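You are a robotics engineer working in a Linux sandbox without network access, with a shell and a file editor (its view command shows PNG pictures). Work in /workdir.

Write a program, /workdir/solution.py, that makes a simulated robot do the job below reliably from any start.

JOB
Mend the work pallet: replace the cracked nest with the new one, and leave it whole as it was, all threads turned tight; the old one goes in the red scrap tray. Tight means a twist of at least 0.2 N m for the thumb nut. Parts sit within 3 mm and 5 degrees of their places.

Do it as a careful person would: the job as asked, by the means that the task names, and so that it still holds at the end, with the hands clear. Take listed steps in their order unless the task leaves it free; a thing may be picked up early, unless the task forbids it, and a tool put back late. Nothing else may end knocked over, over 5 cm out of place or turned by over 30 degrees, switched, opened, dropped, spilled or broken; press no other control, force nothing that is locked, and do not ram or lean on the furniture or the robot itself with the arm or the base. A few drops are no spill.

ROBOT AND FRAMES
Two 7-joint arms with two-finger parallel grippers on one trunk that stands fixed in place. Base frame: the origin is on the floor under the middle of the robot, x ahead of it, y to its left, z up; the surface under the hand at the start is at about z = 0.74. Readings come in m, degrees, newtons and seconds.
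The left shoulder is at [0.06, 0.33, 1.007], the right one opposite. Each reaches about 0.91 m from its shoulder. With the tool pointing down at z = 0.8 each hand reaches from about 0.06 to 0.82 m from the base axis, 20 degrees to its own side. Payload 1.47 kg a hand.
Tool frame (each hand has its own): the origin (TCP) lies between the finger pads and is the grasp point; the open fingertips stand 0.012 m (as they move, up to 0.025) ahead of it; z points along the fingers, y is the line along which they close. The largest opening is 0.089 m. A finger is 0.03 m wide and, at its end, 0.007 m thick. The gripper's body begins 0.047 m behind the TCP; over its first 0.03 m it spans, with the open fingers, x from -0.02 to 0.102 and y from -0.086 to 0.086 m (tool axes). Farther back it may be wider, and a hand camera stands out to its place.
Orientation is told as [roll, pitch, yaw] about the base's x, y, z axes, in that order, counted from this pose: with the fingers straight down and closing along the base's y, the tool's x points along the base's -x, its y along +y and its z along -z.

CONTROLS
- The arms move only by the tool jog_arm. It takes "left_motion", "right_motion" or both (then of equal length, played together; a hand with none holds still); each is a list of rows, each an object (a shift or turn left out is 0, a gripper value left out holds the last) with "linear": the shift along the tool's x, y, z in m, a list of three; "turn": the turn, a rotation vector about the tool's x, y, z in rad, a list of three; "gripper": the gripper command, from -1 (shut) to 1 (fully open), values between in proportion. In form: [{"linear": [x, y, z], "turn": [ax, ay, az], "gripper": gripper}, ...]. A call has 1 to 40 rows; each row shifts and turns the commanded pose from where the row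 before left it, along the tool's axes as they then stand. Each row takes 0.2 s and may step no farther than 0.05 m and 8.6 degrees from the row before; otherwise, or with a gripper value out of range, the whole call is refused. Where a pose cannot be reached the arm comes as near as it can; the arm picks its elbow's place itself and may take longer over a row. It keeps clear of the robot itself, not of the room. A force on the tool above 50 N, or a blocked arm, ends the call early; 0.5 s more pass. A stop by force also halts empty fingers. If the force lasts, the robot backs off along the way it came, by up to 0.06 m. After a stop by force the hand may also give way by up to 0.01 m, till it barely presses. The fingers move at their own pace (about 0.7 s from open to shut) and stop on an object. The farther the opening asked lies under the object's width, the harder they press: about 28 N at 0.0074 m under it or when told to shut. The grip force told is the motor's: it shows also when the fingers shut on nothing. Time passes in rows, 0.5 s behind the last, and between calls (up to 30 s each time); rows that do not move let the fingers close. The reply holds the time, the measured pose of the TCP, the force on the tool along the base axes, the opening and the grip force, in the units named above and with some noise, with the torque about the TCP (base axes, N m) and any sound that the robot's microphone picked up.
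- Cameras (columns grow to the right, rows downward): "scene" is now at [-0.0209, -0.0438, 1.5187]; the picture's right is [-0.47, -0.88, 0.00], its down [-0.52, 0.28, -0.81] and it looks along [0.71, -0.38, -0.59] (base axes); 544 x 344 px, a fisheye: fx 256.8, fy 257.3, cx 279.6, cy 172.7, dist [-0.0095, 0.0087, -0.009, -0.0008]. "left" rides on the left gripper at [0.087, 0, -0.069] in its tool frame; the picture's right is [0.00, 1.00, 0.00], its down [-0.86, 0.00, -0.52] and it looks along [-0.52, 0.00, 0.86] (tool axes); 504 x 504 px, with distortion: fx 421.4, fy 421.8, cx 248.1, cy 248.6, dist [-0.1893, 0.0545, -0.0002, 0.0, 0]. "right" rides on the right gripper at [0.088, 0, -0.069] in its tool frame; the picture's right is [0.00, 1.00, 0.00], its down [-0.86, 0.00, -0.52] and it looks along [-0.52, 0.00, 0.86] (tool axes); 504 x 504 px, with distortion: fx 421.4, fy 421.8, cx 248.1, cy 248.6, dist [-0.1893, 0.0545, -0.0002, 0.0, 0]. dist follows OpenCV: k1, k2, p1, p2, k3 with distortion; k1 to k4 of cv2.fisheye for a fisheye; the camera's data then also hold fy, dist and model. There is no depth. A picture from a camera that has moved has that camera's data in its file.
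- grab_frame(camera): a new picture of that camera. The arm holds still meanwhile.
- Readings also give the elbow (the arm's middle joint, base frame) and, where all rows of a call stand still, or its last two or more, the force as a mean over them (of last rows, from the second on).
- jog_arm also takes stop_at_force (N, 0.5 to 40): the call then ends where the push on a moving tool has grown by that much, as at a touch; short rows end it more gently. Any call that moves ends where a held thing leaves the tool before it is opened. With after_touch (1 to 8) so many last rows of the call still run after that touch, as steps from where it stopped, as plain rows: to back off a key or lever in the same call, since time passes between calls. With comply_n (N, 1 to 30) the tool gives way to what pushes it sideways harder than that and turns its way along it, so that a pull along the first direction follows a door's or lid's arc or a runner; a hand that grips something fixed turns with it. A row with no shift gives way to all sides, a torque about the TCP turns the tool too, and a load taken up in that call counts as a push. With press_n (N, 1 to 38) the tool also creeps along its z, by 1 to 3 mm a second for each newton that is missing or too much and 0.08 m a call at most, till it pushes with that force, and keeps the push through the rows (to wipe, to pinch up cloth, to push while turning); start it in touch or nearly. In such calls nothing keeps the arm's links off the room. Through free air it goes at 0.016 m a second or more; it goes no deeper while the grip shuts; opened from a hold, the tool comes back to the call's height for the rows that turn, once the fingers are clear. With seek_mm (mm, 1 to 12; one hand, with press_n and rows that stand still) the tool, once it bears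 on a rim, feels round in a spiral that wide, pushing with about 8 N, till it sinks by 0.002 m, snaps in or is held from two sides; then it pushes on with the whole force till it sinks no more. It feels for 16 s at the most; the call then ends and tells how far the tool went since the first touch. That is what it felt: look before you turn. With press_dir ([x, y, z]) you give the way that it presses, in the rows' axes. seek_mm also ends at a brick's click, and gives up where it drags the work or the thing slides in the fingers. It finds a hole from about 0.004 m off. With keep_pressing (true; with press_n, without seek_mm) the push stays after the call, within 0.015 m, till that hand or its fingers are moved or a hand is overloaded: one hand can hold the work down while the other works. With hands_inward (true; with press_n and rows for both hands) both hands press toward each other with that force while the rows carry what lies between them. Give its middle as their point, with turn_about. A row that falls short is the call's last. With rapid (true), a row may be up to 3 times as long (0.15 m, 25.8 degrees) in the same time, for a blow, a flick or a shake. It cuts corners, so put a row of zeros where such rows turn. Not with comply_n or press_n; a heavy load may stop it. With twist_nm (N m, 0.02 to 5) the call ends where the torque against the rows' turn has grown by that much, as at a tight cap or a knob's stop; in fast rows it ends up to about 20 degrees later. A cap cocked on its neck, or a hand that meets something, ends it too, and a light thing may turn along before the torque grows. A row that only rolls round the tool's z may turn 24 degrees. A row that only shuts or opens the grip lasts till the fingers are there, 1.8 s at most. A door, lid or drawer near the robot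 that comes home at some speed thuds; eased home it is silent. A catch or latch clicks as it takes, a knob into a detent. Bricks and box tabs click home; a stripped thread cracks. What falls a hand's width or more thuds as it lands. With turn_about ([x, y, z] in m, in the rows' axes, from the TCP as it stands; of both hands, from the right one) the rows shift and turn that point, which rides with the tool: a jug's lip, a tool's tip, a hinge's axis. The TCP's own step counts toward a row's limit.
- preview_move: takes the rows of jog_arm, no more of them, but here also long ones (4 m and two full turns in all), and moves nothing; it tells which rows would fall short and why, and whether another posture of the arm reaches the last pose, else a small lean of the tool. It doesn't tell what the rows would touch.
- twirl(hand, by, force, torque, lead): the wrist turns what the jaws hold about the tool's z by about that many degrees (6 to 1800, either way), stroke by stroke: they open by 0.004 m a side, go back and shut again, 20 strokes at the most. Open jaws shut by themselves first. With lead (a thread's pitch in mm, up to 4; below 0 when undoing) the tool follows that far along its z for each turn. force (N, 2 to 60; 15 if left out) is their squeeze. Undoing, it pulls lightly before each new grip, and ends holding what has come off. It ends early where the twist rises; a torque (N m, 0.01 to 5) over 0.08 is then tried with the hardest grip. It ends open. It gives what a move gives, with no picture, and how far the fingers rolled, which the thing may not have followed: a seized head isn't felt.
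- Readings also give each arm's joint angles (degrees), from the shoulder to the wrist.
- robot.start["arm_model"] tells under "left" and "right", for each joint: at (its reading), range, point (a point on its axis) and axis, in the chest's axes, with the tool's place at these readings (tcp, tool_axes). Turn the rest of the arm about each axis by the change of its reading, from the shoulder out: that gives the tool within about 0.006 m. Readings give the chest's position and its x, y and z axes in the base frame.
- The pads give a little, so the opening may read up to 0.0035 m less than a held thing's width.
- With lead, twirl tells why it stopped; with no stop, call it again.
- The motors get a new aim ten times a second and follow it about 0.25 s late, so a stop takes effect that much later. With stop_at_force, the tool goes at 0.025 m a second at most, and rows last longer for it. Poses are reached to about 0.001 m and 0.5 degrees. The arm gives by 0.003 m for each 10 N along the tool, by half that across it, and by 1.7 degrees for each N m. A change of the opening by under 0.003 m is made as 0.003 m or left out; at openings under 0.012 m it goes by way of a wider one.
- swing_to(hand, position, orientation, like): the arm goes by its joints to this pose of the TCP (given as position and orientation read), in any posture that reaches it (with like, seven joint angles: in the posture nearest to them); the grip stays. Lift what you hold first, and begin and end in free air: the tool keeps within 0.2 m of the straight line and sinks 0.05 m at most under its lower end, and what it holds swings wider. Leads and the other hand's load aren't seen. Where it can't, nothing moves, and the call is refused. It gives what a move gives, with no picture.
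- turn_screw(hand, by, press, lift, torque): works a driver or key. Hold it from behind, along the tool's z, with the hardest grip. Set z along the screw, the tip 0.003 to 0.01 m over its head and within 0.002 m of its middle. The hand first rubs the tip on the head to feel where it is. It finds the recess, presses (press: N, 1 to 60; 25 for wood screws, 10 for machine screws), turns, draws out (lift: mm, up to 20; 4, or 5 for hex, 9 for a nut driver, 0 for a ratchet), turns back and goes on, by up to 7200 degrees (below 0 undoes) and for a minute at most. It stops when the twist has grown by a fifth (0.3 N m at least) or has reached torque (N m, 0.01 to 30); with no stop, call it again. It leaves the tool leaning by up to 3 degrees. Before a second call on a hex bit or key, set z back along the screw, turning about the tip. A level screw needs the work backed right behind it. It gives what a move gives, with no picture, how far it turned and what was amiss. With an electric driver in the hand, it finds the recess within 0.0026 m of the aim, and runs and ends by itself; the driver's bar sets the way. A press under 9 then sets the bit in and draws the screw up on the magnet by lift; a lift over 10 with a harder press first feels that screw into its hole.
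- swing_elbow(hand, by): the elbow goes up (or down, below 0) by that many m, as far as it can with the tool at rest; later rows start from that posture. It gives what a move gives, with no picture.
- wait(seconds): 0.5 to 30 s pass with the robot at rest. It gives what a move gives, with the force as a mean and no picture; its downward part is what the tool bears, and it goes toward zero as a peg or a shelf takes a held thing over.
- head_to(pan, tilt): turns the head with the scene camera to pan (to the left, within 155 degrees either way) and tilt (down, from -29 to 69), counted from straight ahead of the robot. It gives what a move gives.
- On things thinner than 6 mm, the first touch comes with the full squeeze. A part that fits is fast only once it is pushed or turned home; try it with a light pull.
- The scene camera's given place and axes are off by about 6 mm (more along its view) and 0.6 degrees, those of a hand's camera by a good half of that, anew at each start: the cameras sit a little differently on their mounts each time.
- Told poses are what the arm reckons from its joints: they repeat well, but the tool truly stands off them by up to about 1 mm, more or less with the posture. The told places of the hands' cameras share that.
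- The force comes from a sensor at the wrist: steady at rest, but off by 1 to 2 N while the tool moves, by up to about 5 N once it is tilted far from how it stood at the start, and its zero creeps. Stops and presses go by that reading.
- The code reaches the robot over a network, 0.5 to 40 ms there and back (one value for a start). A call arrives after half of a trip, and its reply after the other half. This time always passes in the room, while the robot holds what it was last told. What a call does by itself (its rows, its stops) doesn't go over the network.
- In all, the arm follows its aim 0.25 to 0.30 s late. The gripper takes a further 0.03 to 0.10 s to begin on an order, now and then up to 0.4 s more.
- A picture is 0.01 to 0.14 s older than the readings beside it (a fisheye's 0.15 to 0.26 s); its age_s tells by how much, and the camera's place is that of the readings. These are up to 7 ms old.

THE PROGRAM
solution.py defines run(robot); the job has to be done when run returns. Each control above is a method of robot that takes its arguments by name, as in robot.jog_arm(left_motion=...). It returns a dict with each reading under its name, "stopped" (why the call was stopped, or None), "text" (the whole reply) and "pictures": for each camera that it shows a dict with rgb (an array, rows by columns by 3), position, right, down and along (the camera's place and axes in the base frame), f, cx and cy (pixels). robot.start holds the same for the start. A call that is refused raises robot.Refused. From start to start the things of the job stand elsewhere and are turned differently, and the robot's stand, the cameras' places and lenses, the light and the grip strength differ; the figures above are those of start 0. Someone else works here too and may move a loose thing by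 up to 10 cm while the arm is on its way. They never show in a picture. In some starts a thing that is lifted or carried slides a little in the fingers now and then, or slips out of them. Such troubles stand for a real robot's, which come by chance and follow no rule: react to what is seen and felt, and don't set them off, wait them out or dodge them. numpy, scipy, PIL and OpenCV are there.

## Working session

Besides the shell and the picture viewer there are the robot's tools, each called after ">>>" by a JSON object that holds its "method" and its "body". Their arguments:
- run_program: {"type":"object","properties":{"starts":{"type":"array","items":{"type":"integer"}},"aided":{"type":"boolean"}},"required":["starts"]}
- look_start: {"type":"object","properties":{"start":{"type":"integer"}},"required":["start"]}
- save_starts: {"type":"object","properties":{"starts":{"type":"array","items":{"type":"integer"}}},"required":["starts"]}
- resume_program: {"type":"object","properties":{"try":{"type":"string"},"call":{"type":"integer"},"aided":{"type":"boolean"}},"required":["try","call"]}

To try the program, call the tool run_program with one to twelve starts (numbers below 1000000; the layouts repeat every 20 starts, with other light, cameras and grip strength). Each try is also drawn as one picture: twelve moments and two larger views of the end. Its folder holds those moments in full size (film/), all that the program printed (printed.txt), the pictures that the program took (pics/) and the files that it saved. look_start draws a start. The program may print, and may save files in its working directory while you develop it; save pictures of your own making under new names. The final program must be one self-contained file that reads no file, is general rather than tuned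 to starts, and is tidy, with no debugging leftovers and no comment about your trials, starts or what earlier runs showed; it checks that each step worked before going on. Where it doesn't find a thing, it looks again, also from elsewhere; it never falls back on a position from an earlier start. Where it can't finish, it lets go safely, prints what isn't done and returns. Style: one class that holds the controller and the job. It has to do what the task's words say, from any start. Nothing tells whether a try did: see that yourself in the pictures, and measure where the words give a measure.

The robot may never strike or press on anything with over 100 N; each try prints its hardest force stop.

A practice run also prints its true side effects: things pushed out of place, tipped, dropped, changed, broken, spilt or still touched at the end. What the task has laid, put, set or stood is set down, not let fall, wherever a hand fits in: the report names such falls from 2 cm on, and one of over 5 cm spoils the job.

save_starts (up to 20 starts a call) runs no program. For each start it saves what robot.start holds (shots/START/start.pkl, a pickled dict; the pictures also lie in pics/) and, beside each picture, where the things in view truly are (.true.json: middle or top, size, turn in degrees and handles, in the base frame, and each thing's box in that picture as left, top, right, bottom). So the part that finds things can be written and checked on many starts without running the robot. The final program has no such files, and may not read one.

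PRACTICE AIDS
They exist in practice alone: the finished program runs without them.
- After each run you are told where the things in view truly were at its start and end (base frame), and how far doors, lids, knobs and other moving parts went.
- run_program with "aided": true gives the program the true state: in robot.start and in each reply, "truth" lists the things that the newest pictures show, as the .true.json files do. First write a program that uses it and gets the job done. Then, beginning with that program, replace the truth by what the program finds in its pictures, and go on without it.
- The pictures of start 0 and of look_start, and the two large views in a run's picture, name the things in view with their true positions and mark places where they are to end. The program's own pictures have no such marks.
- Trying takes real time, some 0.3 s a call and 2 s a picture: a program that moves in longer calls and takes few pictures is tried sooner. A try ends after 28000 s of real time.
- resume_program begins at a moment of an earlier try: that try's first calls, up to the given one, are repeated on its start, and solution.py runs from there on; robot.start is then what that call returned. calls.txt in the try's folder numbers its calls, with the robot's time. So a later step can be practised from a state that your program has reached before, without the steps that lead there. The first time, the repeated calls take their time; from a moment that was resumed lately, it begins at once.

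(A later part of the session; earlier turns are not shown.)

```bash
cd /workdir; cat dev/p0_head.py dev/p5_job.py
```

```text
"""Mend the work pallet: swap the cracked nest for the new one and clamp it down again."""
import contextlib
import itertools

import cv2
import numpy as np
from scipy import ndimage
from scipy.spatial.transform import Rotation

MM = 0.001
UP = np.array([0.0, 0.0, 1.0])
FINGERS_DOWN = np.diag([-1.0, 1.0, -1.0])
COMPASS = np.array([[np.cos(angle), np.sin(angle)] for angle in np.arange(24) * np.pi / 12]).T
SIDES = {"left": 1, "right": -1}
TABLE_HEIGHT = 0.74
FULL_OPENING = 0.089
# How far the fingertips stand ahead of the TCP at an opening, both in mm.
TIP_REACH = ([0, 28, 36, 52, 70, 89], [24.1, 25.0, 24.7, 22.6, 18.6, 12.2])
ARM_GIVE = 0.5 * MM         # how far the aim runs ahead of a pressing tool, for each newton
PAD_DEPTH = 6 * MM          # from the fingertips back to where a part is pinched
SPARE_OPENING = 11 * MM
TILT_RANGE = (-22, 58)      # how far the hand may pitch close over the table
# Boxes in the tool frame that cover the gripper's body, camera and wrist: middle and half size in mm.
HAND_BODY = [(False, np.array(centre) * MM, np.array(half) * MM)
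             for centre, half in (((0, 0, -62), (20, 86, 15)), ((41, 0, -62), (61, 40, 15)),
                                  ((38, 0, -110), (80, 50, 33)), ((0, 0, -210), (50, 50, 70)))]

PALLET, FRAME, TRAY = "pallet", "clamp frame", "scrap tray"
OLD_NEST, NEW_NEST = "cracked nest", "new nest"
NUTS = ("first thumb nut", "second thumb nut")

# Drawings of the parts in mm, origin in the middle of the foot, x along the long side.
#   boxes: half length, half width, from z, to z      drums: x, radius, from z, to z
#   rects: half length, half width, z                 rings: x, y, radius, z
NEST_DRAWING = dict(boxes=[(37, 24, 0.5, 5), (28, 16, 5, 30)], rects=[(23.7, 11.6, 31)])
NUT_DRAWING = dict(drums=[(0, 8.1, 0, 12.7), (0, 13.9, 12.7, 23.1), (0, 13.1, 22, 24)],
                   rings=[(0, 0, 3.2, 24)])
DRAWINGS = {
    PALLET: dict(boxes=[(69, 50, 0, 25)], drums=[(-54, 3, 25, 47), (54, 3, 25, 47)],
                 rings=[(x, y, 3.1, 25.5) for x in (-58, 58) for y in (-40, 40)]),
    FRAME: dict(boxes=[(68, 26, 0, 10)], rects=[(28.8, 16.8, 10)],
                rings=[(-54, 0, 3.9, 10), (54, 0, 3.9, 10)]),
    TRAY: dict(boxes=[(75, 60, 0, 30)]),
    OLD_NEST: NEST_DRAWING, NEW_NEST: NEST_DRAWING, NUTS[0]: NUT_DRAWING, NUTS[1]: NUT_DRAWING,
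}
TRAY_FLOOR = 4 * MM
TRAY_WALLS = [(False, np.array(centre) * MM, np.array(half) * MM) for side in (-1, 1)
              for centre, half in (((73 * side, 0, 15), (2, 60, 15)), ((0, 58 * side, 15), (75, 2, 15)))]
# The leaflet stands behind the work; the slab covers it and its prop, from the middle of its foot.
LEAFLET_WIDTH, LEAFLET_HEIGHT, LEAFLET_LEAN = 0.42, 0.297, 27
LEAFLET_SLAB = [(False, np.array([0.1, 0, LEAFLET_HEIGHT / 2]),
                 np.array([0.1, LEAFLET_WIDTH / 2, LEAFLET_HEIGHT / 2]))]
# Where each part sits on the pallet (x, z), and the highest point that it is lowered past, in mm.
SEATS = {OLD_NEST: (0, 20, 25), NEW_NEST: (0, 20, 25), FRAME: (0, 25.4, 51),
         NUTS[0]: (-54, 35.4, 47), NUTS[1]: (54, 35.4, 47)}
# The ways to hold each part, the best first: the angle from its x to the fingers' closing line,
# then in mm its width there, the fingertips' height over its foot, and the grip's place along its y.
NEST_HOLDS = [(90, 32, 11, 0), (0, 56, 11, 0), (90, 48, -3.5, 0)]
NUT_HOLDS = [(angle, 28, 12, 0) for angle in (90, 60, 120, 30, 150, 0)]
FRAME_HOLDS = [(90, 52, 1.6, 0), (90, 9.6, 1.6, 21.3), (90, 9.6, 1.6, -21.3)]
HOLDS = {OLD_NEST: NEST_HOLDS, NEW_NEST: NEST_HOLDS, FRAME: FRAME_HOLDS,
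         NUTS[0]: NUT_HOLDS, NUTS[1]: NUT_HOLDS}
WAYS_UP = [(0, 0, 0), (0, 0, 90), (80, 0, 0), (0, 80, 0), (180, 0, 0)]

PITCH = 1 * MM
THREAD_LENGTH = 6 * MM
TWIST_NEEDED = 0.2
TWIST_AIMED = 0.27
TWIST_LIMIT = 0.31
TWIST_FELT = 0.11
STROKE = 120
TRIES = 5
MISHAPS = 12


class PalletMender:
    """The controller (geometry, vision, motion) and the job itself."""

    def __init__(self, robot):
        self.robot = robot
        self.reading = dict(robot.start)
        self.shapes = {name: self.build(**drawing) for name, drawing in DRAWINGS.items()}
        self.hand = "left"
        self.aim = {hand: self.tool(hand) for hand in SIDES}
        self.mount = {hand: np.linalg.inv(self.tool(hand))
                      @ self.told_pose(robot.start["pictures"][hand]) for hand in SIDES}
        self.mount_error = {camera: np.eye(4) for camera in (*SIDES, "scene")}
        self.felt_table = {}        # hand: the table's height as that arm reckons it
        self.resting = set()        # the hands that stand aside
        self.loose = {}             # part: pose in the base frame
        self.mounted = {}           # part: pose on the pallet
        self.done = set()           # the parts that need no more work
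        self.held = None
        self.in_hand = None         # the held part's pose in the tool frame
        self.sight_bias = None      # from the held part's fitted pose to its true one
        self.leaflet = self.pose((2.0, 0, TABLE_HEIGHT))        # far off until it is seen
        self.free_grid = self.free_room = None

    # ----------------------------------------------------------- handling parts

    def strain(self, tool):
        """A cost for turning far, for nearing the leaflet or the arm's limits, and for a straight wrist."""
        yaw, pitch, roll = self.angles(tool)
        slack = SIDES[self.hand] * (yaw - self.wrist_yaw(tool[:3, 3], 0))
        tip, wrist = self.stretch(self.hand, self.apply(tool, [(0, 0, 0), (0, 0, -0.25)]))
        return (0.1 * abs(yaw - self.angles(self.aim[self.hand])[0]) + 0.5 * abs(pitch) + abs(roll)
                + 0.2 * abs(slack - 90) + 20 * max(0.0, abs(slack - 165) - 145)
                + 4000 * max(0.0, abs(wrist - 0.47) - 0.21) + 1500 * max(0.0, tip - wrist - 0.04)
                + 8000 * max(0.0, 0.04 - self.leaflet_gap(tool)))

    def crowding(self, tool, width, name):
        """A cost for how near the open hand comes to the table and to the parts."""
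        hand = self.finger_solids(width, SPARE_OPENING) + HAND_BODY
        corners = np.vstack(self.outlines([(hand, tool)]))
        edges = np.vstack([self.apply(self.place(part), self.shapes[part]["points"][::2])
                           for part in (*self.loose, *self.mounted)])
        gaps = np.array([self.gap_to([(hand, tool)], edges).min(), corners[:, 2].min() - self.table,
                         self.gap_to(self.others(name), corners).min()]) / MM
        return (10 * np.clip(4 - gaps, 0, 20) + 500 * (gaps <= 0)).sum()

    @staticmethod
    def tilt_short(up):
        """By how many degrees the hand cannot pitch far enough to stand a held part upright."""
        pitch = np.degrees(np.arctan2(up[0], -up[2]))
        return pitch - np.clip(pitch, *TILT_RANGE)

    def grasps(self, name):
        """The ways to take a loose part: their cost, the tool's pose and the part's width."""
        place = self.loose[name]
        upright = self.lean(place) < 1
        for rank, (angle, width, tips, aside) in enumerate(HOLDS[name]):
            for line in np.outer((1, -1), place[:3, :3] @ self.spin(angle)[:, 0]):
                roll = np.degrees(np.arcsin(np.clip(line[2], -1, 1)))
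                for pitch in () if abs(roll) > 62 else (0,) if upright else range(-20, 41, 10):
                    pads = self.pose(self.apply(place, (0, aside * MM, tips * MM + PAD_DEPTH)),
                                     self.attitude(self.heading(line) - 90, 0, roll) @ self.spin(pitch, "y"))
                    up = place[:3, 2] @ pads[:3, :3]
                    cost = (0 if name in NUTS else 250 if aside else 70 * rank) + self.strain(pads) \
                        + 5 * abs(self.tilt_short(up)) + np.degrees(np.arccos(np.clip(-up[2], -1, 1)))
                    for along, back in itertools.product((0, 5, -5, 9, -9), (0, 2.5, 5)):
                        shift = self.pose((along * MM, 0, PAD_DEPTH - back * MM - self.tip(width * MM)))
                        yield cost + 6 * abs(along) + 40 * back, pads @ shift, width * MM

    def best_grasp(self, name):
        """The tool's pose for taking a part, and the part's width there."""
        if name in self.mounted:
            place, (_, width, tips, _) = self.place(name), np.array(HOLDS[name][0]) * MM
            yaw = self.wrap(self.heading(place[:, 0]), self.work_yaw())
            return self.pose(place[:3, 3] + UP * (tips + self.tip(width)), self.attitude(yaw)), width
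        best = (np.inf, None, None)
        for cost, tool, width in sorted(self.grasps(name), key=lambda grasp: grasp[0]):
            if cost < best[0]:
                best = min(best, (cost + self.crowding(tool, width, name), tool, width),
                           key=lambda grasp: grasp[0])
        if best[1] is None:
            raise RuntimeError(f"the {name} lies so that it cannot be gripped")
        return best[1:]

    def reach_for(self, name):
        """Bring the open fingers round a part, looking at it once more from just above."""
        grasp, width = self.best_grasp(name)
        for _ in range(TRIES):
            self.grip(width + SPARE_OPENING)
            self.travel(self.clear_of_parts(grasp @ self.pose(-0.025 * UP)))
            if not self.spot(self.snap(), name):
                self.locate(name)
            planned, (grasp, width) = grasp, self.best_grasp(name)
            if self.close(planned, grasp, 0.008, 12):
                break
        else:
            raise RuntimeError(f"the {name} does not stay in one place")
        nearest = self.local(grasp, self.apply(self.place(name), self.shapes[name]["points"]))[:, 2].min()
        self.move(grasp @ self.pose(UP * max(nearest - self.tip(width) - 0.006, -0.04)))
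        if self.feel(grasp, 6, 0.005) and not self.close(grasp, self.tool(), 1.8 * MM, 3):
            raise RuntimeError(f"the fingers met something on the way to the {name}")

    def close_on(self, name):
        self.grip(0)
        if not any(-3.5 < self.width / MM - width < 1.5 for _, width, *_ in HOLDS[name]):
            raise RuntimeError(f"the fingers did not close squarely on the {name}")

    def take_up(self, name):
        """Note how the gripped part lies in the fingers, and lift it clear."""
        view = self.snap()
        guess = self.place(name).copy()
        offsets = [self.local(view["tool"], self.middle(name))[1] - hold[3] * MM for hold in HOLDS[name]]
        guess[:3, 3] -= view["tool"][:3, 1] * min(offsets, key=abs)
        pose, rating = self.rate(view, name, guess, reaches=(10, 6, 3, 2))
        if rating < 0.4:
            raise RuntimeError(f"the {name} is not seen between the fingers")
        del (self.loose if name in self.loose else self.mounted)[name]
        self.held, self.in_hand = name, np.linalg.inv(view["tool"]) @ pose
        afloat = self.rate(view, name, pose, (5 * MM, 0.3 * MM, 5 * MM, 0, 0, 0), axes=view["tool"],
                           reaches=(3, 2, 2))[0]
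        self.sight_bias = self.pose(np.clip(self.local(afloat, pose[:3, 3]), -1.5 * MM, 1.5 * MM))
        if self.feel(self.clear_of_parts(self.aim[self.hand], 0), 12, 0.004):
            raise RuntimeError(f"the {self.let_go()} is stuck")

    def pick(self, name):
        self.reach_for(name)
        self.close_on(name)
        self.take_up(name)

    def fit_held(self, view):
        """Fit the held part, which can slide along the pads and swing between them."""
        pads = view["tool"] @ self.pose(UP * (self.tip(self.width) - PAD_DEPTH))
        freedom = (5 * MM, 0.3 * MM, 5 * MM, 0, 0.1, 0 if self.held in NUTS else 0.005)
        best = (None, -1.0)
        for slide, sink, swing in ((0, 0, 0), (0, 5, 0), (5, 0, 0), (-5, 0, 0), (0, 2, 0.2),
                                   (0, 2, -0.2), (0, 10, 0), (10, 0, 0), (-10, 0, 0)):
            step = np.array([slide * MM, 0, sink * MM, 0, swing, 0])
            guess = self.nudged(view["tool"] @ self.in_hand, step, pads)
            best = max(best, self.rate(view, self.held, guess, freedom, axes=pads,
                                       reaches=(12, 8, 5, 3, 2)), key=lambda pair: pair[1])
            if best[1] > 0.8:
                break
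        return best

    def check_held(self, view):
        pose, rating = self.fit_held(view)
        if rating < 0.45:
            raise RuntimeError(f"the {self.held} is not seen clearly in the fingers")
        self.in_hand = np.linalg.inv(view["tool"]) @ pose @ self.sight_bias

    def held_turn(self):
        """0 where the fingers close across the held part, 90 where they close along it."""
        return 90 if self.held not in NUTS and abs(self.in_hand[1, 0]) > 0.7 else 0

    def tool_for(self, position, yaw):
        """The tool's pose that stands the held part there or, if it cannot, lays it on its side."""
        up = self.in_hand[:3, 2]
        line = np.cross(up, np.cross((0, 1, 0), up)) if self.held in NUTS \
            else self.in_hand[:3, :3] @ self.spin(self.held_turn())[:, 1]
        line = line * np.sign(line[1]) / np.linalg.norm(line)
        short = self.tilt_short(up)
        if abs(short) > (20 if self.held in NUTS else 40):
            short = np.sign(short) * max(90, abs(short))
        rotation = self.spin(yaw) @ np.array([np.cross(line, up), line, up]) @ self.spin(-short, "y")
        part = self.pose(rotation=rotation) @ self.in_hand
        lowest = min(part[2, 3], self.apply(part, self.shapes[self.held]["points"])[:, 2].min())
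        return self.pose(position - (*part[:2, 3], lowest), rotation)

    def best_yaw(self, position, turns):
        """Of the yaws at these turns to the pallet, the handiest for setting the held part down."""
        def cost(yaw):
            tool = self.tool_for(position, yaw)
            return self.strain(tool) + self.crowding(tool, self.width, self.held)

        return min((self.work_yaw() + turn for turn in turns), key=cost)

    def release(self, level):
        """Leave the held part standing at that height, and rise."""
        pose = self.loose[name := self.let_go()]
        self.loose[name] = self.pose((*pose[:2, 3], level), self.spin(self.heading(pose[:, 0])))
        self.move(self.raised(self.aim[self.hand], 0.035))

    def set_down(self, position, yaw):
        """Lower the held part on to a surface; tells whether it met that, and nothing higher."""
        self.check_held(self.snap())
        down = self.tool_for(position, yaw)
        self.move(self.clear_of_parts(down, 0.01))
        touched = self.feel(self.raised(down, 0.004), 4, 0.005) \
            or self.feel(self.raised(down, -0.006), 3, 0.002)
        return touched and self.tool()[2, 3] < down[2, 3] + 0.008

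    def park(self):
        """Stand the held part on a free place of the table."""
        name = self.held
        for _ in range(TRIES):
            spot = self.free_spot(name)
            yaw = self.best_yaw(spot, range(0, 360, 180 if name == FRAME else 30))
            self.travel(self.clear_of_parts(self.tool_for(spot, yaw), 0.025))
< truncated lines 273-308 >
...MM < gap() < 1.8 * MM:
                break
            self.feel(self.raised(self.aim[self.hand], over + 0.003 - gap()), 12)
        else:
            raise RuntimeError(f"the {name} does not go on to its seat")
        self.release(self.table + seat[2, 3])
        self.mounted[name] = seat
        del self.loose[name]
        if not self.sits_home(self.snap(), name, lift):
            raise RuntimeError(f"the {name} does not sit home")

    def sits_home(self, view, name, lift=0.0):
        """Whether the view shows the part level and in place on the pallet."""
        if not self.spot(view, PALLET):
            return False
        seat = self.loose[PALLET] @ self.seat(name, lift)
        freedom = (0.3 * MM, 0.3 * MM, 3 * MM, 0, 0, 0) if name in NUTS \
            else (MM, MM, 3 * MM, 0.03, 0.03, 0.05)
        pose, rating = self.rate(view, name, seat, freedom, reaches=(8, 5, 3, 2))
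        return rating > 0.45 and self.close(seat, pose, 2.5 * MM, 3.5)

    # --------------------------------------------------------------- thumb nuts

    def over_stud(self, name, yaw, tips=54 * MM):
        """The tool's pose round a nut on its stud; by default the fingertips clear the nest."""
        position = self.apply(self.loose[PALLET], (SEATS[name][0] * MM, 0, tips + self.tip(0.028)))
        return self.pose(position, self.attitude(yaw))

    def thread_left(self, name):
        """How high the nut stands over the frame."""
        return self.mounted[name][2, 3] - self.seat(name)[2, 3]

    def stroke(self, name, sense, pace=20.0, **options):
        """Grip a nut anew and turn it, sense 1 off and -1 on; tells whether it resisted.

        As a stroke is well short of a half turn, each new grip draws the nut back to the tool's axis.
        """
        aim = self.aim[self.hand]
        yaw, begin = self.angles(aim)[0], self.wrist_yaw(self.middle(name), 95) - sense * STROKE / 2
        stopped = self.jog([self.opening(0.037), *self.rows_between(aim, self.over_stud(name, yaw), 0.01),
                            *self.roll(begin - yaw), {}, self.opening(0.021)])
        if stopped or abs(self.width - 0.0275) > 0.002:
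            raise RuntimeError(f"the fingers lost the {name} while turning it")
        resisted = self.jog(self.roll(sense * STROKE, pace), twist_nm=TWIST_FELT, **options)
        if "press_n" in options:
            self.ease_off()
        if not resisted:
            lift = self.thread_left(name) + sense * PITCH * STROKE / 360
            self.mounted[name] = self.seat(name, np.clip(lift, 0, THREAD_LENGTH))
        return resisted

    def spin_nut(self, name, rise):
        """Turn a free-running nut till it has risen by that much; tells whether it resisted."""
        strokes = round(abs(rise) / PITCH * 360 / STROKE)
        return any(self.stroke(name, np.sign(rise)) for _ in range(strokes))

    def unscrew(self, name):
        """Turn a nut till a light pull shows that it is off its thread, and lift it."""
        for _ in range(TRIES):
            self.reach_for(name)
            if self.thread_left(name) < PITCH:
                self.move(self.over_stud(name, self.work_yaw() - 15, 52.8 * MM))
                self.close_on(name)
                self.jog([{}] + self.roll(30, 6), press_n=6)
                self.ease_off()
            if self.spin_nut(name, max(THREAD_LENGTH - self.thread_left(name), 0) + 0.7 * PITCH):
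                continue
            self.reach_for(name)
            self.close_on(name)
            start, before = self.aim[self.hand], self.wrench()[0]
            self.jog(self.roll(10, 5) + [{"linear": [0.0, 0.0, -1.2 * MM]}] * 2)
            if before - self.wrench()[0] < 2.5:
                self.mounted[name][2, 3] += self.tool()[2, 3] - start[2, 3]
                return self.take_up(name)
            self.feel(self.raised(self.aim[self.hand], -2.4 * MM), 10)
        raise RuntimeError(f"the {name} does not come off")

    def run_down(self, name):
        """Start a nut on its thread and spin it down till it bears on the frame."""
        for _ in range(TRIES):
            self.reach_for(name)
            if self.thread_left(name) < 1.6 * PITCH:
                break
            if any(self.stroke(name, -1, 12, press_n=4) for _ in range(2)):
                self.jog(self.roll(20, 8))
            else:
                self.spin_nut(name, 0.8 * PITCH - self.thread_left(name))
        else:
            raise RuntimeError(f"the {name} does not take its thread")
        for _ in range(12):
            if self.stroke(name, -1, 7):
                break

    def twist_home(self, name):
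        """Twist a seated nut in small steps, leaning on it so that the pallet cannot turn along.

        Gives the highest twist that lasted over three steps.
        """
        start = self.over_stud(name, self.work_yaw() + 25, 52.8 * MM)
        self.move(start)
        zero = self.wrench()[1]
        self.close_on(name)
        press = float(np.clip(0.36 * self.reading[f"{self.hand}_finger_force"], 6, 11))
        self.jog([{}] * 2, press_n=press, keep_pressing=True)
        twists, best = [0.0, 0.0], 0.0
        for _ in range(26):
            self.jog(self.roll(-2), press_n=press, keep_pressing=True)
            twists.append(self.reading[f"{self.hand}_moment"][2] - zero)
            best = max(best, np.mean(twists[-3:]))
            slipping = best > TWIST_NEEDED and np.mean(twists[-3:]) < best - 0.07
            if best >= TWIST_LIMIT or slipping or self.tool()[2, 3] < start[2, 3] - 0.008:
                break
        self.ease_off()
        return best

    def tighten(self, name):
        best = 0.0
        for _ in range(3):
            self.reach_for(name)
            if self.thread_left(name) > 1.2 * MM:
                raise RuntimeError(f"the {name} is not down on the frame")
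            best = max(best, self.twist_home(name))
            self.locate(PALLET)
            if best >= TWIST_AIMED:
                break
        if best < TWIST_NEEDED:
            raise RuntimeError(f"the {name} took only {best:.2f} N m")
        print(f"The {name} is tight at {best:.2f} N m.")

    # ------------------------------------------------------------------ the job

    def bears_nuts(self, view, pallet):
        masks = [self.silhouette(view, [(self.shapes[name]["solids"], pallet @ self.seat(name))])
                 for name in NUTS]
        return all((view["colour"][NUTS[0]] & mask).sum() > 0.1 * mask.sum() for mask in masks)

    def survey(self):
        """Find the pallet, the new nest, the tray and the bare table with the head camera."""
        for hand in reversed(SIDES):
            self.hand = hand
            self.rest()
        wanted, self.loose = (PALLET, NEW_NEST, TRAY), {}
        for pan, tilt in ((0, 58), (25, 55), (-25, 55), (0, 42)):
            self.reading.update(self.robot.head_to(pan=pan, tilt=tilt))
            self.reading.update(self.robot.wait(seconds=0.5))
            view = self.snap("scene")
            for name in wanted:
                found = [guess for guess in self.guesses(view, name)
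                         if name != PALLET or self.bears_nuts(view, guess)]
                if found and name not in self.loose:
                    self.loose[name] = found[0]
                    if name == PALLET:
                        self.find_leaflet(view)
                        self.map_table(view)
            if all(name in self.loose for name in wanted):
                self.mounted = {name: self.seat(name) for name in (OLD_NEST, FRAME, *NUTS)}
                return self.use_hand_for(PALLET, NEW_NEST)
        raise RuntimeError("not found: " + ", ".join(set(wanted) - set(self.loose)))

    def take_off(self, name):
        """Take a nut or the frame off the pallet and stand it on the table."""
        self.use_hand_for(PALLET)
        if name in NUTS:
            self.unscrew(name)
        else:
            self.pick(name)
        self.park()
        if not self.spot(self.snap(), name):
            raise RuntimeError(f"the {name} does not stand where it was set down")

    def in_tray(self, name):
        x, y, z = self.local(self.loose[TRAY], self.middle(name))
        return abs(x) < 0.055 and abs(y) < 0.04 and z < 0.024

    def put_in_tray(self):
        for _ in range(TRIES):
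            floor = self.apply(self.loose[TRAY], TRAY_FLOOR * UP)
            yaw = self.best_yaw(floor, range(0, 360, 30))
            self.travel(self.tool_for(floor + 0.035 * UP, yaw))
            self.spot_below(TRAY)
            if np.linalg.norm((self.middle(TRAY) - floor)[:2]) < 0.012 and self.set_down(floor, yaw):
                return self.release(floor[2])
        raise RuntimeError(f"the {self.held} could not be set down in the tray")

    def scrap(self, name):
        self.use_hand_for(name, TRAY)
        self.locate(TRAY)
        if not self.in_tray(name):
            self.use_hand_for(name, TRAY)
            self.pick(name)
            self.put_in_tray()
            self.locate(TRAY)
            if not self.spot(self.snap(), name) or not self.in_tray(name):
                raise RuntimeError(f"the {name} is not seen in the tray")
        self.done.add(name)

    def put_on(self, name):
        self.use_hand_for(name, PALLET)
        self.pick(name)
        if abs(self.in_hand[1, 3]) > 0.01:
            raise RuntimeError(f"the {name} is held by its edge and needs a new grip")
        self.put_on_pallet(THREAD_LENGTH if name in NUTS else 0.0)

    def screw_on(self, name):
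        if name not in self.mounted:
            self.put_on(name)
        self.run_down(name)
        self.tighten(name)
        self.done.add(name)

    def inspect(self):
        self.use_hand_for(PALLET)
        self.locate(PALLET)
        target = self.middle(PALLET)
        slack = SIDES[self.hand] * (self.work_yaw(90) - self.wrist_yaw(target, 0))
        view = self.look(target, 0.2, self.wrap(slack, 95))
        for name in (NEW_NEST, FRAME, *NUTS):
            if not self.sits_home(view, name):
                raise RuntimeError(f"the {name} is not seen in its place")
        self.done.add(PALLET)

    def steps_left(self):
        """What remains to be done, in order: its wording, its method and the part it handles."""
        steps = [] if self.mounted or self.felt_table else [("find the parts", self.survey)]
        if NEW_NEST not in self.mounted:
            steps += [(f"take off the {name}", self.take_off, name)
                      for name in (*NUTS, FRAME) if name not in self.loose]
        if OLD_NEST not in self.done:
            steps += [(f"put the {OLD_NEST} in the {TRAY}", self.scrap, OLD_NEST)]
        steps += [(f"fit the {name}", self.put_on, name) for name in (NEW_NEST, FRAME)
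                  if not {NEW_NEST, name} <= set(self.mounted)]
        steps += [(f"screw the {name} tight", self.screw_on, name) for name in NUTS if name not in self.done]
        return steps + ([] if PALLET in self.done else [("check the pallet", self.inspect)])

    # ----------------------------------------------------------- after a mishap

    def make_safe(self):
        """Set down what is held, open the fingers and lift them clear."""
        if self.held:
            with contextlib.suppress(RuntimeError):
                self.park()
        if self.held:
            self.feel(self.raised(self.aim[self.hand], self.table - self.tool()[2, 3]), 4)
            self.let_go()
        elif self.reading[f"{self.hand}_finger_force"] > 2:
            self.grip(self.width + SPARE_OPENING)
        if PALLET in self.loose:
            self.move(self.clear_of_parts(self.aim[self.hand]), exact=False)

    def settled(self, name, pose):
        """Note how a part was found; tells whether it sits on the pallet or stands as it should."""
        if name == FRAME and self.lean(pose) > 90:
            pose = pose @ self.pose(UP * self.shapes[name]["height"], self.spin(180, "x"))
        if name in NUTS:        # any turn about its axis will do: make its y level
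            pose = pose @ self.pose(rotation=self.spin(self.heading(pose[2])))
        self.mounted.pop(name, None)
        self.loose[name] = pose
        lowest = np.vstack(self.outlines([(self.shapes[name]["solids"], pose)]))[:, 2].min() - self.table
        if lowest < 2.5 * MM:
            pose[2, 3] -= lowest
        if self.lean(pose) > (15 if name in NUTS else 2.5):
            return False
        pose[:3, :3] = self.spin(self.work_yaw() if name in NUTS else self.heading(pose[:, 0]))
        x, y, lift = self.local(self.loose[PALLET] @ self.seat(name), pose[:3, 3])
        turn = self.wrap(self.heading(pose[:, 0]) - self.work_yaw())
        most = THREAD_LENGTH if name in NUTS else 0.0
        if np.hypot(x, y) < 3.5 * MM and -2 * MM < lift < most + 2 * MM and abs(turn) < 4:
            self.mounted[name] = self.seat(name, np.clip(lift, 0, most))
            del self.loose[name]
            return True
        if name == OLD_NEST and self.in_tray(name):
            self.done.add(name)
            return True
        if lowest < 2.5 * MM:
            pose[2, 3] = self.table
        return lowest < 2.5 * MM

    def sort_out(self, name):
        """See how a part lies, and stand it on the table if it is tipped or lies on something."""
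        for _ in range(TRIES):
            if self.settled(name, self.pin_down(name)):
                return
            self.pick(name)
            self.park()
            self.rest()
        raise RuntimeError(f"the {name} does not stand upright")

    def recover(self, names):
        """Clear the hand and find the pallet and the parts in question anew."""
        self.make_safe()
        self.rest()
        if not self.felt_table:
            return
        self.use_hand_for(PALLET)
        self.grip(0.07)
        self.locate(PALLET)
        for name in names:
            self.sort_out(name)
        if NEW_NEST in self.mounted and FRAME in self.loose:
            self.use_hand_for(PALLET)
            if not self.sits_home(self.look(self.middle(PALLET), 0.22), NEW_NEST):
                self.sort_out(NEW_NEST)

    def run(self):
        mishaps, in_doubt, names = 0, False, []
        while self.steps_left() and mishaps < MISHAPS:
            try:
                if in_doubt:
                    self.recover(names)
                else:
                    _, step, *names = self.steps_left()[0]
                    step(*names)
                in_doubt = False
            except (RuntimeError, ValueError, self.robot.Refused) as mishap:
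                print(f"Mishap: {mishap}.")
                mishaps, in_doubt = mishaps + 1, True
        for last_move in (self.make_safe, self.rest):
            with contextlib.suppress(RuntimeError, ValueError, self.robot.Refused):
                last_move()
        left = [step[0] for step in self.steps_left()]
        print("Not done: " + "; ".join(left) + "." if left else "The pallet is mended.")


def run(robot):
    PalletMender(robot).run()
```

View /workdir/runs/026_start110/film.png

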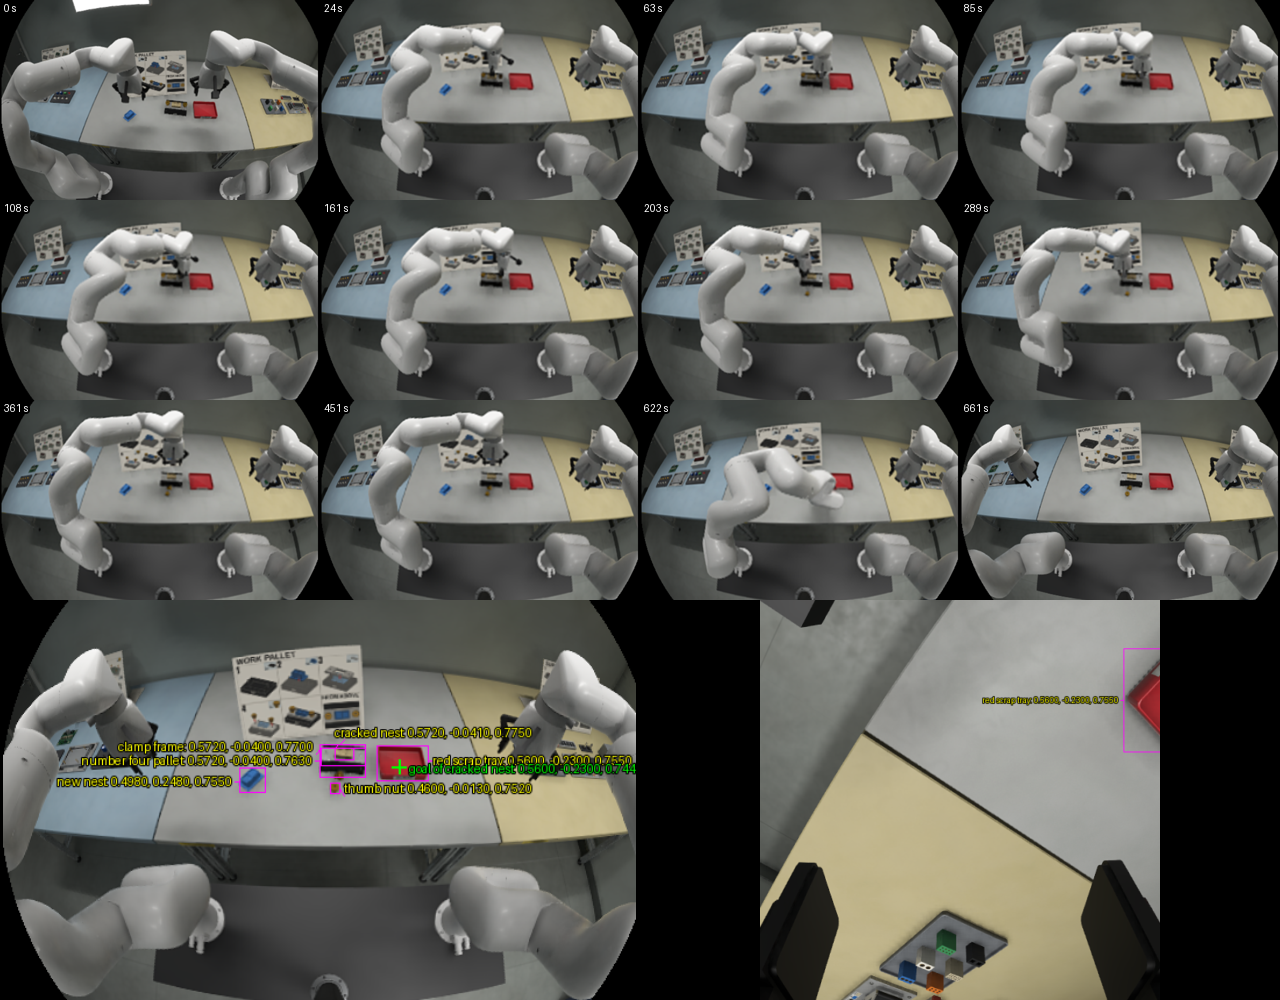

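```bash
cd /workdir; sed -n 170,215p dev/p5_job.py; cat dev/p4_move.py; cat dev/build.sh; ls runs/026_start110/pics | tail -30
```

```text
        name = self.held
        for _ in range(TRIES):
            spot = self.free_spot(name)
            yaw = self.best_yaw(spot, range(0, 360, 180 if name == FRAME else 30))
            self.travel(self.clear_of_parts(self.tool_for(spot, yaw), 0.025))
            if self.set_down(spot, yaw):
                return self.release(self.table)
            self.rule_out(spot)
        raise RuntimeError(f"the {name} could not be set down")

    def put_on_pallet(self, lift=0.0):
        """Guide the held part by sight over its seat, and ease it down on to it."""
        name, first_yaw = self.held, self.work_yaw(self.held_turn())
        seat = self.seat(name, lift)
        over = SEATS[name][2] * MM - seat[2, 3] + 0.003

        def target(height, shift=(0, 0)):
            return self.tool_for(self.apply(self.loose[PALLET] @ seat, (*shift, height)),
                                 self.wrap(self.work_yaw(self.held_turn()), first_yaw))

        def gap():
            return self.tool()[2, 3] - target(0)[2, 3]

        self.travel(self.clear_of_parts(target(over + 0.006), 0.025))
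        for shift in np.array([(0, 0), (0, 0), (1, 0), (-1, 0), (0, 1), (0, -1)]) * 1.2 * MM:
            for _ in range(TRIES):
                view = self.spot_below(PALLET)
                self.check_held(view)
                if np.linalg.norm((target(over, shift) - view["tool"])[:2, 3]) < 0.003:
                    break
                self.travel(target(max(over, gap()), shift))
            self.move(target(over, shift), step=0.008)
            if np.linalg.norm((target(over, shift) - self.tool())[:2, 3]) > 0.5 * MM:
                self.move(target(over - MM, shift))
            self.feel(target(-0.005, shift), 4, 0.002)
            for _ in range(2):
                if gap() > 1.2 * MM:
                    wiggle = 12 if name in NUTS else 1.5
                    self.jog([{}] * 3 + self.roll(wiggle, wiggle / 2) + self.roll(-2 * wiggle, wiggle / 2)
                             + self.roll(wiggle, wiggle / 2), press_n=5)
            if -3 * MM < gap() < 1.8 * MM:
                break
            self.feel(self.raised(self.aim[self.hand], over + 0.003 - gap()), 12)
        else:
            raise RuntimeError(f"the {name} does not go on to its seat")
        self.release(self.table + seat[2, 3])
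    # ------------------------------------------------------------------- motion

    @property
    def width(self):
        return self.reading[f"{self.hand}_gripper_width"]

    @property
    def table(self):
        return self.felt_table.get(self.hand, TABLE_HEIGHT)

    def tool(self, hand=None):
        hand = hand or self.hand
        return self.pose(self.reading[f"{hand}_position"],
                         self.attitude(*self.reading[f"{hand}_orientation"][::-1]))

    def shoulder(self, hand):
        return np.array(self.robot.start["arm_model"][hand]["point"][0]) \
            @ np.array(self.reading["chest axes"]) + self.reading["chest position"]

    def stretch(self, hand, points):
        """The level distance from a shoulder."""
        return np.linalg.norm((points - self.shoulder(hand))[..., :2], axis=-1)

    def wrist_yaw(self, point, slack):
        """The yaw at a point that leaves the wrist so many degrees from the end of its range."""
        return self.heading(point - self.shoulder(self.hand)) + slack * SIDES[self.hand]

    def angles(self, tool):
        """Yaw, pitch and roll of a tool pose, with the yaw counted within the wrist's range."""
        roll, pitch, yaw = Rotation.from_matrix(tool[:3, :3] @ FINGERS_DOWN).as_euler("xyz", degrees=True)
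        return np.array([self.wrap(yaw, self.wrist_yaw(tool[:3, 3], 165), 360), pitch, roll])

    def work_yaw(self, turn=0.0):
        """The handier yaw at which the fingers close across the pallet, or turned by so much."""
        pallet = self.loose[PALLET]
        return self.wrap(self.heading(pallet[:, 0]) + turn, self.wrist_yaw(pallet[:3, 3], 120))

    def raised(self, pose, by):
        return self.pose(UP * by) @ pose

    @staticmethod
    def opening(width):
        return {"gripper": float(np.clip(2 * width / FULL_OPENING - 1, -1, 1))}

    @staticmethod
    def roll(degrees, pace=23.0):
        """Rows that turn the tool about its own axis, anticlockwise as seen from above."""
        count = int(np.ceil(abs(degrees) / pace))
        return [{"turn": [0.0, 0.0, float(-np.radians(degrees) / count)]} for _ in range(count)]

    def poses_between(self, start, end, step):
        shift, turn = end[:3, 3] - start[:3, 3], self.angles(end) - self.angles(start)
        count = int(np.ceil(max(1, np.linalg.norm(shift) / step, np.abs(turn).sum() / 8.3)))
        return [self.pose(start[:3, 3] + part * shift, self.attitude(*self.angles(start) + part * turn))
                for part in np.linspace(0, 1, count + 1)]

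    def rows_between(self, start, end, step):
        poses = self.poses_between(start, end, step)
        changes = [self.difference(before, after) for before, after in zip(poses, poses[1:])]
        return [{"linear": change[:3].tolist(), "turn": change[3:].tolist()} for change in changes]

    def jog(self, rows, **options):
        """Play rows with the working hand; tells whether they were stopped early."""
        stopped = None
        for first in range(0, len(rows), 40):
            reply = self.robot.jog_arm(**{f"{self.hand}_motion": rows[first:first + 40]}, **options)
            self.reading.update(reply)
            stopped = reply["stopped"]
            if stopped:
                break
        aim, tool = self.aim[self.hand], self.tool()
        for row in rows:
            aim = self.nudged(aim, np.r_[row.get("linear", [0] * 3), row.get("turn", [0] * 3)], aim)
        if stopped or "press_n" in options or not self.close(aim, tool, 4 * MM, 2.3):
            aim = tool @ self.pose(UP * ARM_GIVE * (0 if stopped else options.get("press_n", 0)))
        elif {} in rows[-2:] and np.linalg.norm(self.reading[f"{self.hand}_contact_force"]) < 3:
            aim = self.nudged(aim, 0.4 * self.difference(aim, tool), aim)
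        self.aim[self.hand] = aim
        if self.held and (self.width < 0.004 or "left the tool" in (stopped or "")):
            raise RuntimeError(f"the {self.let_go()} slipped out of the fingers")
        return bool(stopped)

    def let_go(self):
        """Open the fingers a little; gives the name of what they held."""
        name = self.held
        self.loose[name], self.held = self.place(name), None
        self.grip(self.width + SPARE_OPENING)
        return name

    def move(self, *path, step=0.04, exact=True):
        """Go through free air along straight lines and come to rest."""
        rows = []
        for start, end in zip((self.aim[self.hand], *path), path):
            rows += self.rows_between(start, end, min(step, 0.016) if self.held else step)
        if self.jog(rows + [{}]) or (exact and not self.close(path[-1], self.tool(), 6 * MM, 3.5)):
            raise RuntimeError(f"the {self.hand} hand did not get to {path[-1][:3, 3].round(3)}")

    def feel(self, target, force, step=0.003):
        """Go slowly toward a pose; tells whether something was touched."""
        return self.jog(self.rows_between(self.aim[self.hand], target, step), stop_at_force=force)

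    def grip(self, width):
        self.jog([self.opening(width)])

    def ease_off(self):
        """Let go of a nut and take back the depth that pressing on it has added to the arm's aim."""
        self.jog([self.opening(0.037), {"linear": [0.0, 0.0, -4 * MM]}, {}])
        self.aim[self.hand] = self.tool()

    def wrench(self):
        """The upward force and the twist about the vertical on the resting tool."""
        self.jog([{}, {"linear": [0.0, 0.0, 0.0]}])
        force = self.reading.get(f"{self.hand}_mean force", self.reading[f"{self.hand}_contact_force"])
        return force[2], self.reading[f"{self.hand}_moment"][2]

    def extents(self, bodies):
        """For each solid of the bodies its least and its most reach, round the compass and upward."""
        reach = [np.c_[corners[:, :2] @ COMPASS, corners[:, 2]] for corners in self.outlines(bodies)]
        return np.array([item.min(0) for item in reach]), np.array([item.max(0) for item in reach])

    def bulk(self, tool):
        """The hand and its load as bodies."""
        load = [(self.shapes[self.held]["solids"], tool @ self.in_hand)] if self.held else []
        return [(self.finger_solids(self.width) + HAND_BODY, tool), *load]

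    def leaflet_gap(self, tool):
        return self.gap_to([(LEAFLET_SLAB, self.leaflet)], np.vstack(self.outlines(self.bulk(tool)))).min()

    def clear_of_parts(self, tool, within=1.0):
        """The tool's pose, raised till the hand and its load are above all parts that near."""
        least = self.extents(self.bulk(tool))[0]
        gaps = least[:, None] - self.extents(self.others(self.held))[1]
        lowest = gaps[gaps[..., :-1].max(2) < within, -1].min(initial=least[:, -1].min() - self.table - 0.004)
        return self.raised(tool, max(0.0, 0.008 - lowest))

    def in_the_clear(self, tool):
        """The tool's pose, raised over the parts and drawn back from the leaflet."""
        while self.leaflet_gap(clear := self.clear_of_parts(tool, 0.025 if self.held else 1.0)) < 0.03:
            tool = self.pose(-0.01 * self.leaflet[:3, 0] * (1 - UP)) @ tool
        return clear

    def travel(self, target, exact=True):
        """Go up, over the parts and down; a load is kept as low as its way allows."""
        if self.hand in self.resting:
            self.resting.remove(self.hand)
            front = self.loose[PALLET][0, 3] - 0.03
            self.swing(np.array([front, np.clip(target[1, 3], -0.3, 0.3), self.table + 0.2]))
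        start = self.aim[self.hand]
        if np.linalg.norm((target - start)[:2, 3]) < 0.01 and self.close(start, target, 1.0, 9):
            return self.move(target, exact=exact)
        ends = [self.raised(pose, self.table - pose[2, 3] if self.held else 0) for pose in (start, target)]
        way = [self.in_the_clear(pose) for pose in self.poses_between(*ends, 0.015 if self.held else 0.038)]
        way[0] = self.raised(way[0], max(0.0, start[2, 3] - way[0][2, 3]))
        rise, drop = (self.raised(end, max(0.0, near[2, 3] - end[2, 3]))
                      for end, near in ((start, way[0]), (target, way[-1])))
        path = [start, rise, *way, drop, target]
        path = [pose for before, pose in zip(path, path[1:]) if not np.allclose(before, pose)]
        self.move(*path, exact=exact)

    def swing(self, position):
        """Go there by the joints, into the posture with the elbow upright."""
        self.reading.update(self.robot.swing_to(
            hand=self.hand, position=position.tolist(), orientation=[0, 0, self.wrist_yaw(position, 35)],
            like=[-SIDES[self.hand] * self.wrist_yaw(position, 0), 0, 0, 120, 0, 60, -145]))
        self.aim[self.hand] = self.tool()

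    def rest(self):
        """Take the hand up and out to its own side, clear of the head camera's view."""
        if self.hand not in self.resting:
            start, aside = self.aim[self.hand], np.array([0.34, 0.42 * SIDES[self.hand], 1.05])
            up = self.raised(start, max(0.0, self.table + 0.16 - start[2, 3]))
            yaw = self.angles(start)[0] + self.wrist_yaw(aside, 0) - self.wrist_yaw(start[:3, 3], 0)
            self.jog(self.rows_between(start, up, 0.04)
                     + self.rows_between(up, self.pose(aside, self.attitude(yaw)), 0.04))
            self.swing(aside)
            self.resting.add(self.hand)

    def use_hand_for(self, *names):
        self.use_hand_at(np.array([self.middle(name) for name in names]))

    def use_hand_at(self, points):
        """Work on with a hand that reaches all these points and keeps out of the other arm's way."""
        need = {hand: np.max(self.stretch(hand, points) + 2 * np.maximum(-side * points[..., 1] - 0.22, 0))
                for hand, side in SIDES.items()}
        if need[self.hand] > 0.66 and need[self.hand] > min(need.values()):
            self.rest()
            self.hand = min(need, key=need.get)
        for name in (PALLET, TRAY):
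            self.loose[name][2, 3] = self.table
        if self.hand not in self.felt_table:
            self.calibrate()

    def calibrate(self):
        """Learn how the hand's camera sits, from views round the pallet and a touch of its top."""
        self.mount_error[self.hand] = np.eye(4)
        self.grip(0.07)
        self.locate(PALLET)
        pose, views, rating = self.loose[PALLET], [], 0.0
        pose[2, 3] = self.table
        flat = (0.01, 0.01, 0, 0, 0, 0.1)
        for slack, distance in ((15, 0.2), (65, 0.26), (115, 0.18), (165, 0.2)):
            views.append(self.look(self.middle(PALLET), distance, slack))
            pose, rating = self.fit(views, PALLET, pose, flat, self.others(PALLET, pose),
                                    reaches=(24, 14, 8, 4, 2), calibrate=True)
        self.loose[PALLET] = pose
        if rating < 0.6 or self.rate(views[-1], PALLET, pose, reaches=(2,))[1] < 0.5:
            raise RuntimeError("the views of the pallet do not agree")
        touch = self.pose(self.apply(pose, UP * (25 * MM + self.tip(self.width))),
                          self.attitude(self.work_yaw()))
        self.travel(self.raised(touch, 0.04))
        if self.feel(self.raised(touch, 0.005), 5, 0.005) \
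                or not self.feel(self.raised(touch, -0.008), 3, MM):
            raise RuntimeError("the pallet's top is not where it was seen")
        pose = self.raised(pose, self.tool()[2, 3] - touch[2, 3])
        self.felt_table[self.hand] = pose[2, 3]
        self.loose[PALLET] = self.fit(views, PALLET, pose, flat, self.others(PALLET, pose),
                                      reaches=(8, 4, 2, 2), calibrate=True)[0]
        self.move(self.raised(touch, 0.045))

#!/bin/bash
# build.sh [final|debug|resume RUN STEP]   env DROPS=n DROP=p
cd /workdir
cat dev/p0_head.py dev/p1_geom.py dev/p2_fit.py dev/p3_find.py dev/p4_move.py dev/p5_job.py > dev/sol.py
cp dev/sol.py solution.py
[ "$1" = final ] || cat dev/dbg.py >> solution.py
[ -z "$DROPS" ] || echo "Debug.drops=$DROPS; DROP=${DROP:-0.5}; MISHAPS=$((DROPS+5))" >> solution.py
if [ "$1" = resume ]; then python3 - >> solution.py <<P
import pickle,re
st=pickle.load(open('runs/$2/step$3.pkl','rb')); st.pop('drops',None)
s=pickle.load(open('shots/%d/start.pkl'%(int('$2'.split('start')[1])%20),'rb')); s.pop('pictures'); st['_start']=s
call=re.search(r'#(\d+) t\d+ === STEP $3 ',open('runs/$2/log.txt').read()).group(1)
print('CALL=%s; RESUME=%r'%(call,pickle.dumps(st)))
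import sys; print('resume at call',call,file=sys.stderr)
P
fi
python3 -m py_compile solution.py
361_left.json
361_left.png
363_left.json
363_left.png
365_left.json
365_left.png
367_left.json
367_left.png
370_left.json
370_left.png
380_left.json
380_left.png
382_left.json
382_left.png
384_left.json
384_left.png
386_left.json
386_left.png
389_left.json
389_left.png
399_left.json
399_left.png
401_left.json
401_left.png
403_left.json
403_left.png
405_left.json
405_left.png
408_left.json
408_left.png
```

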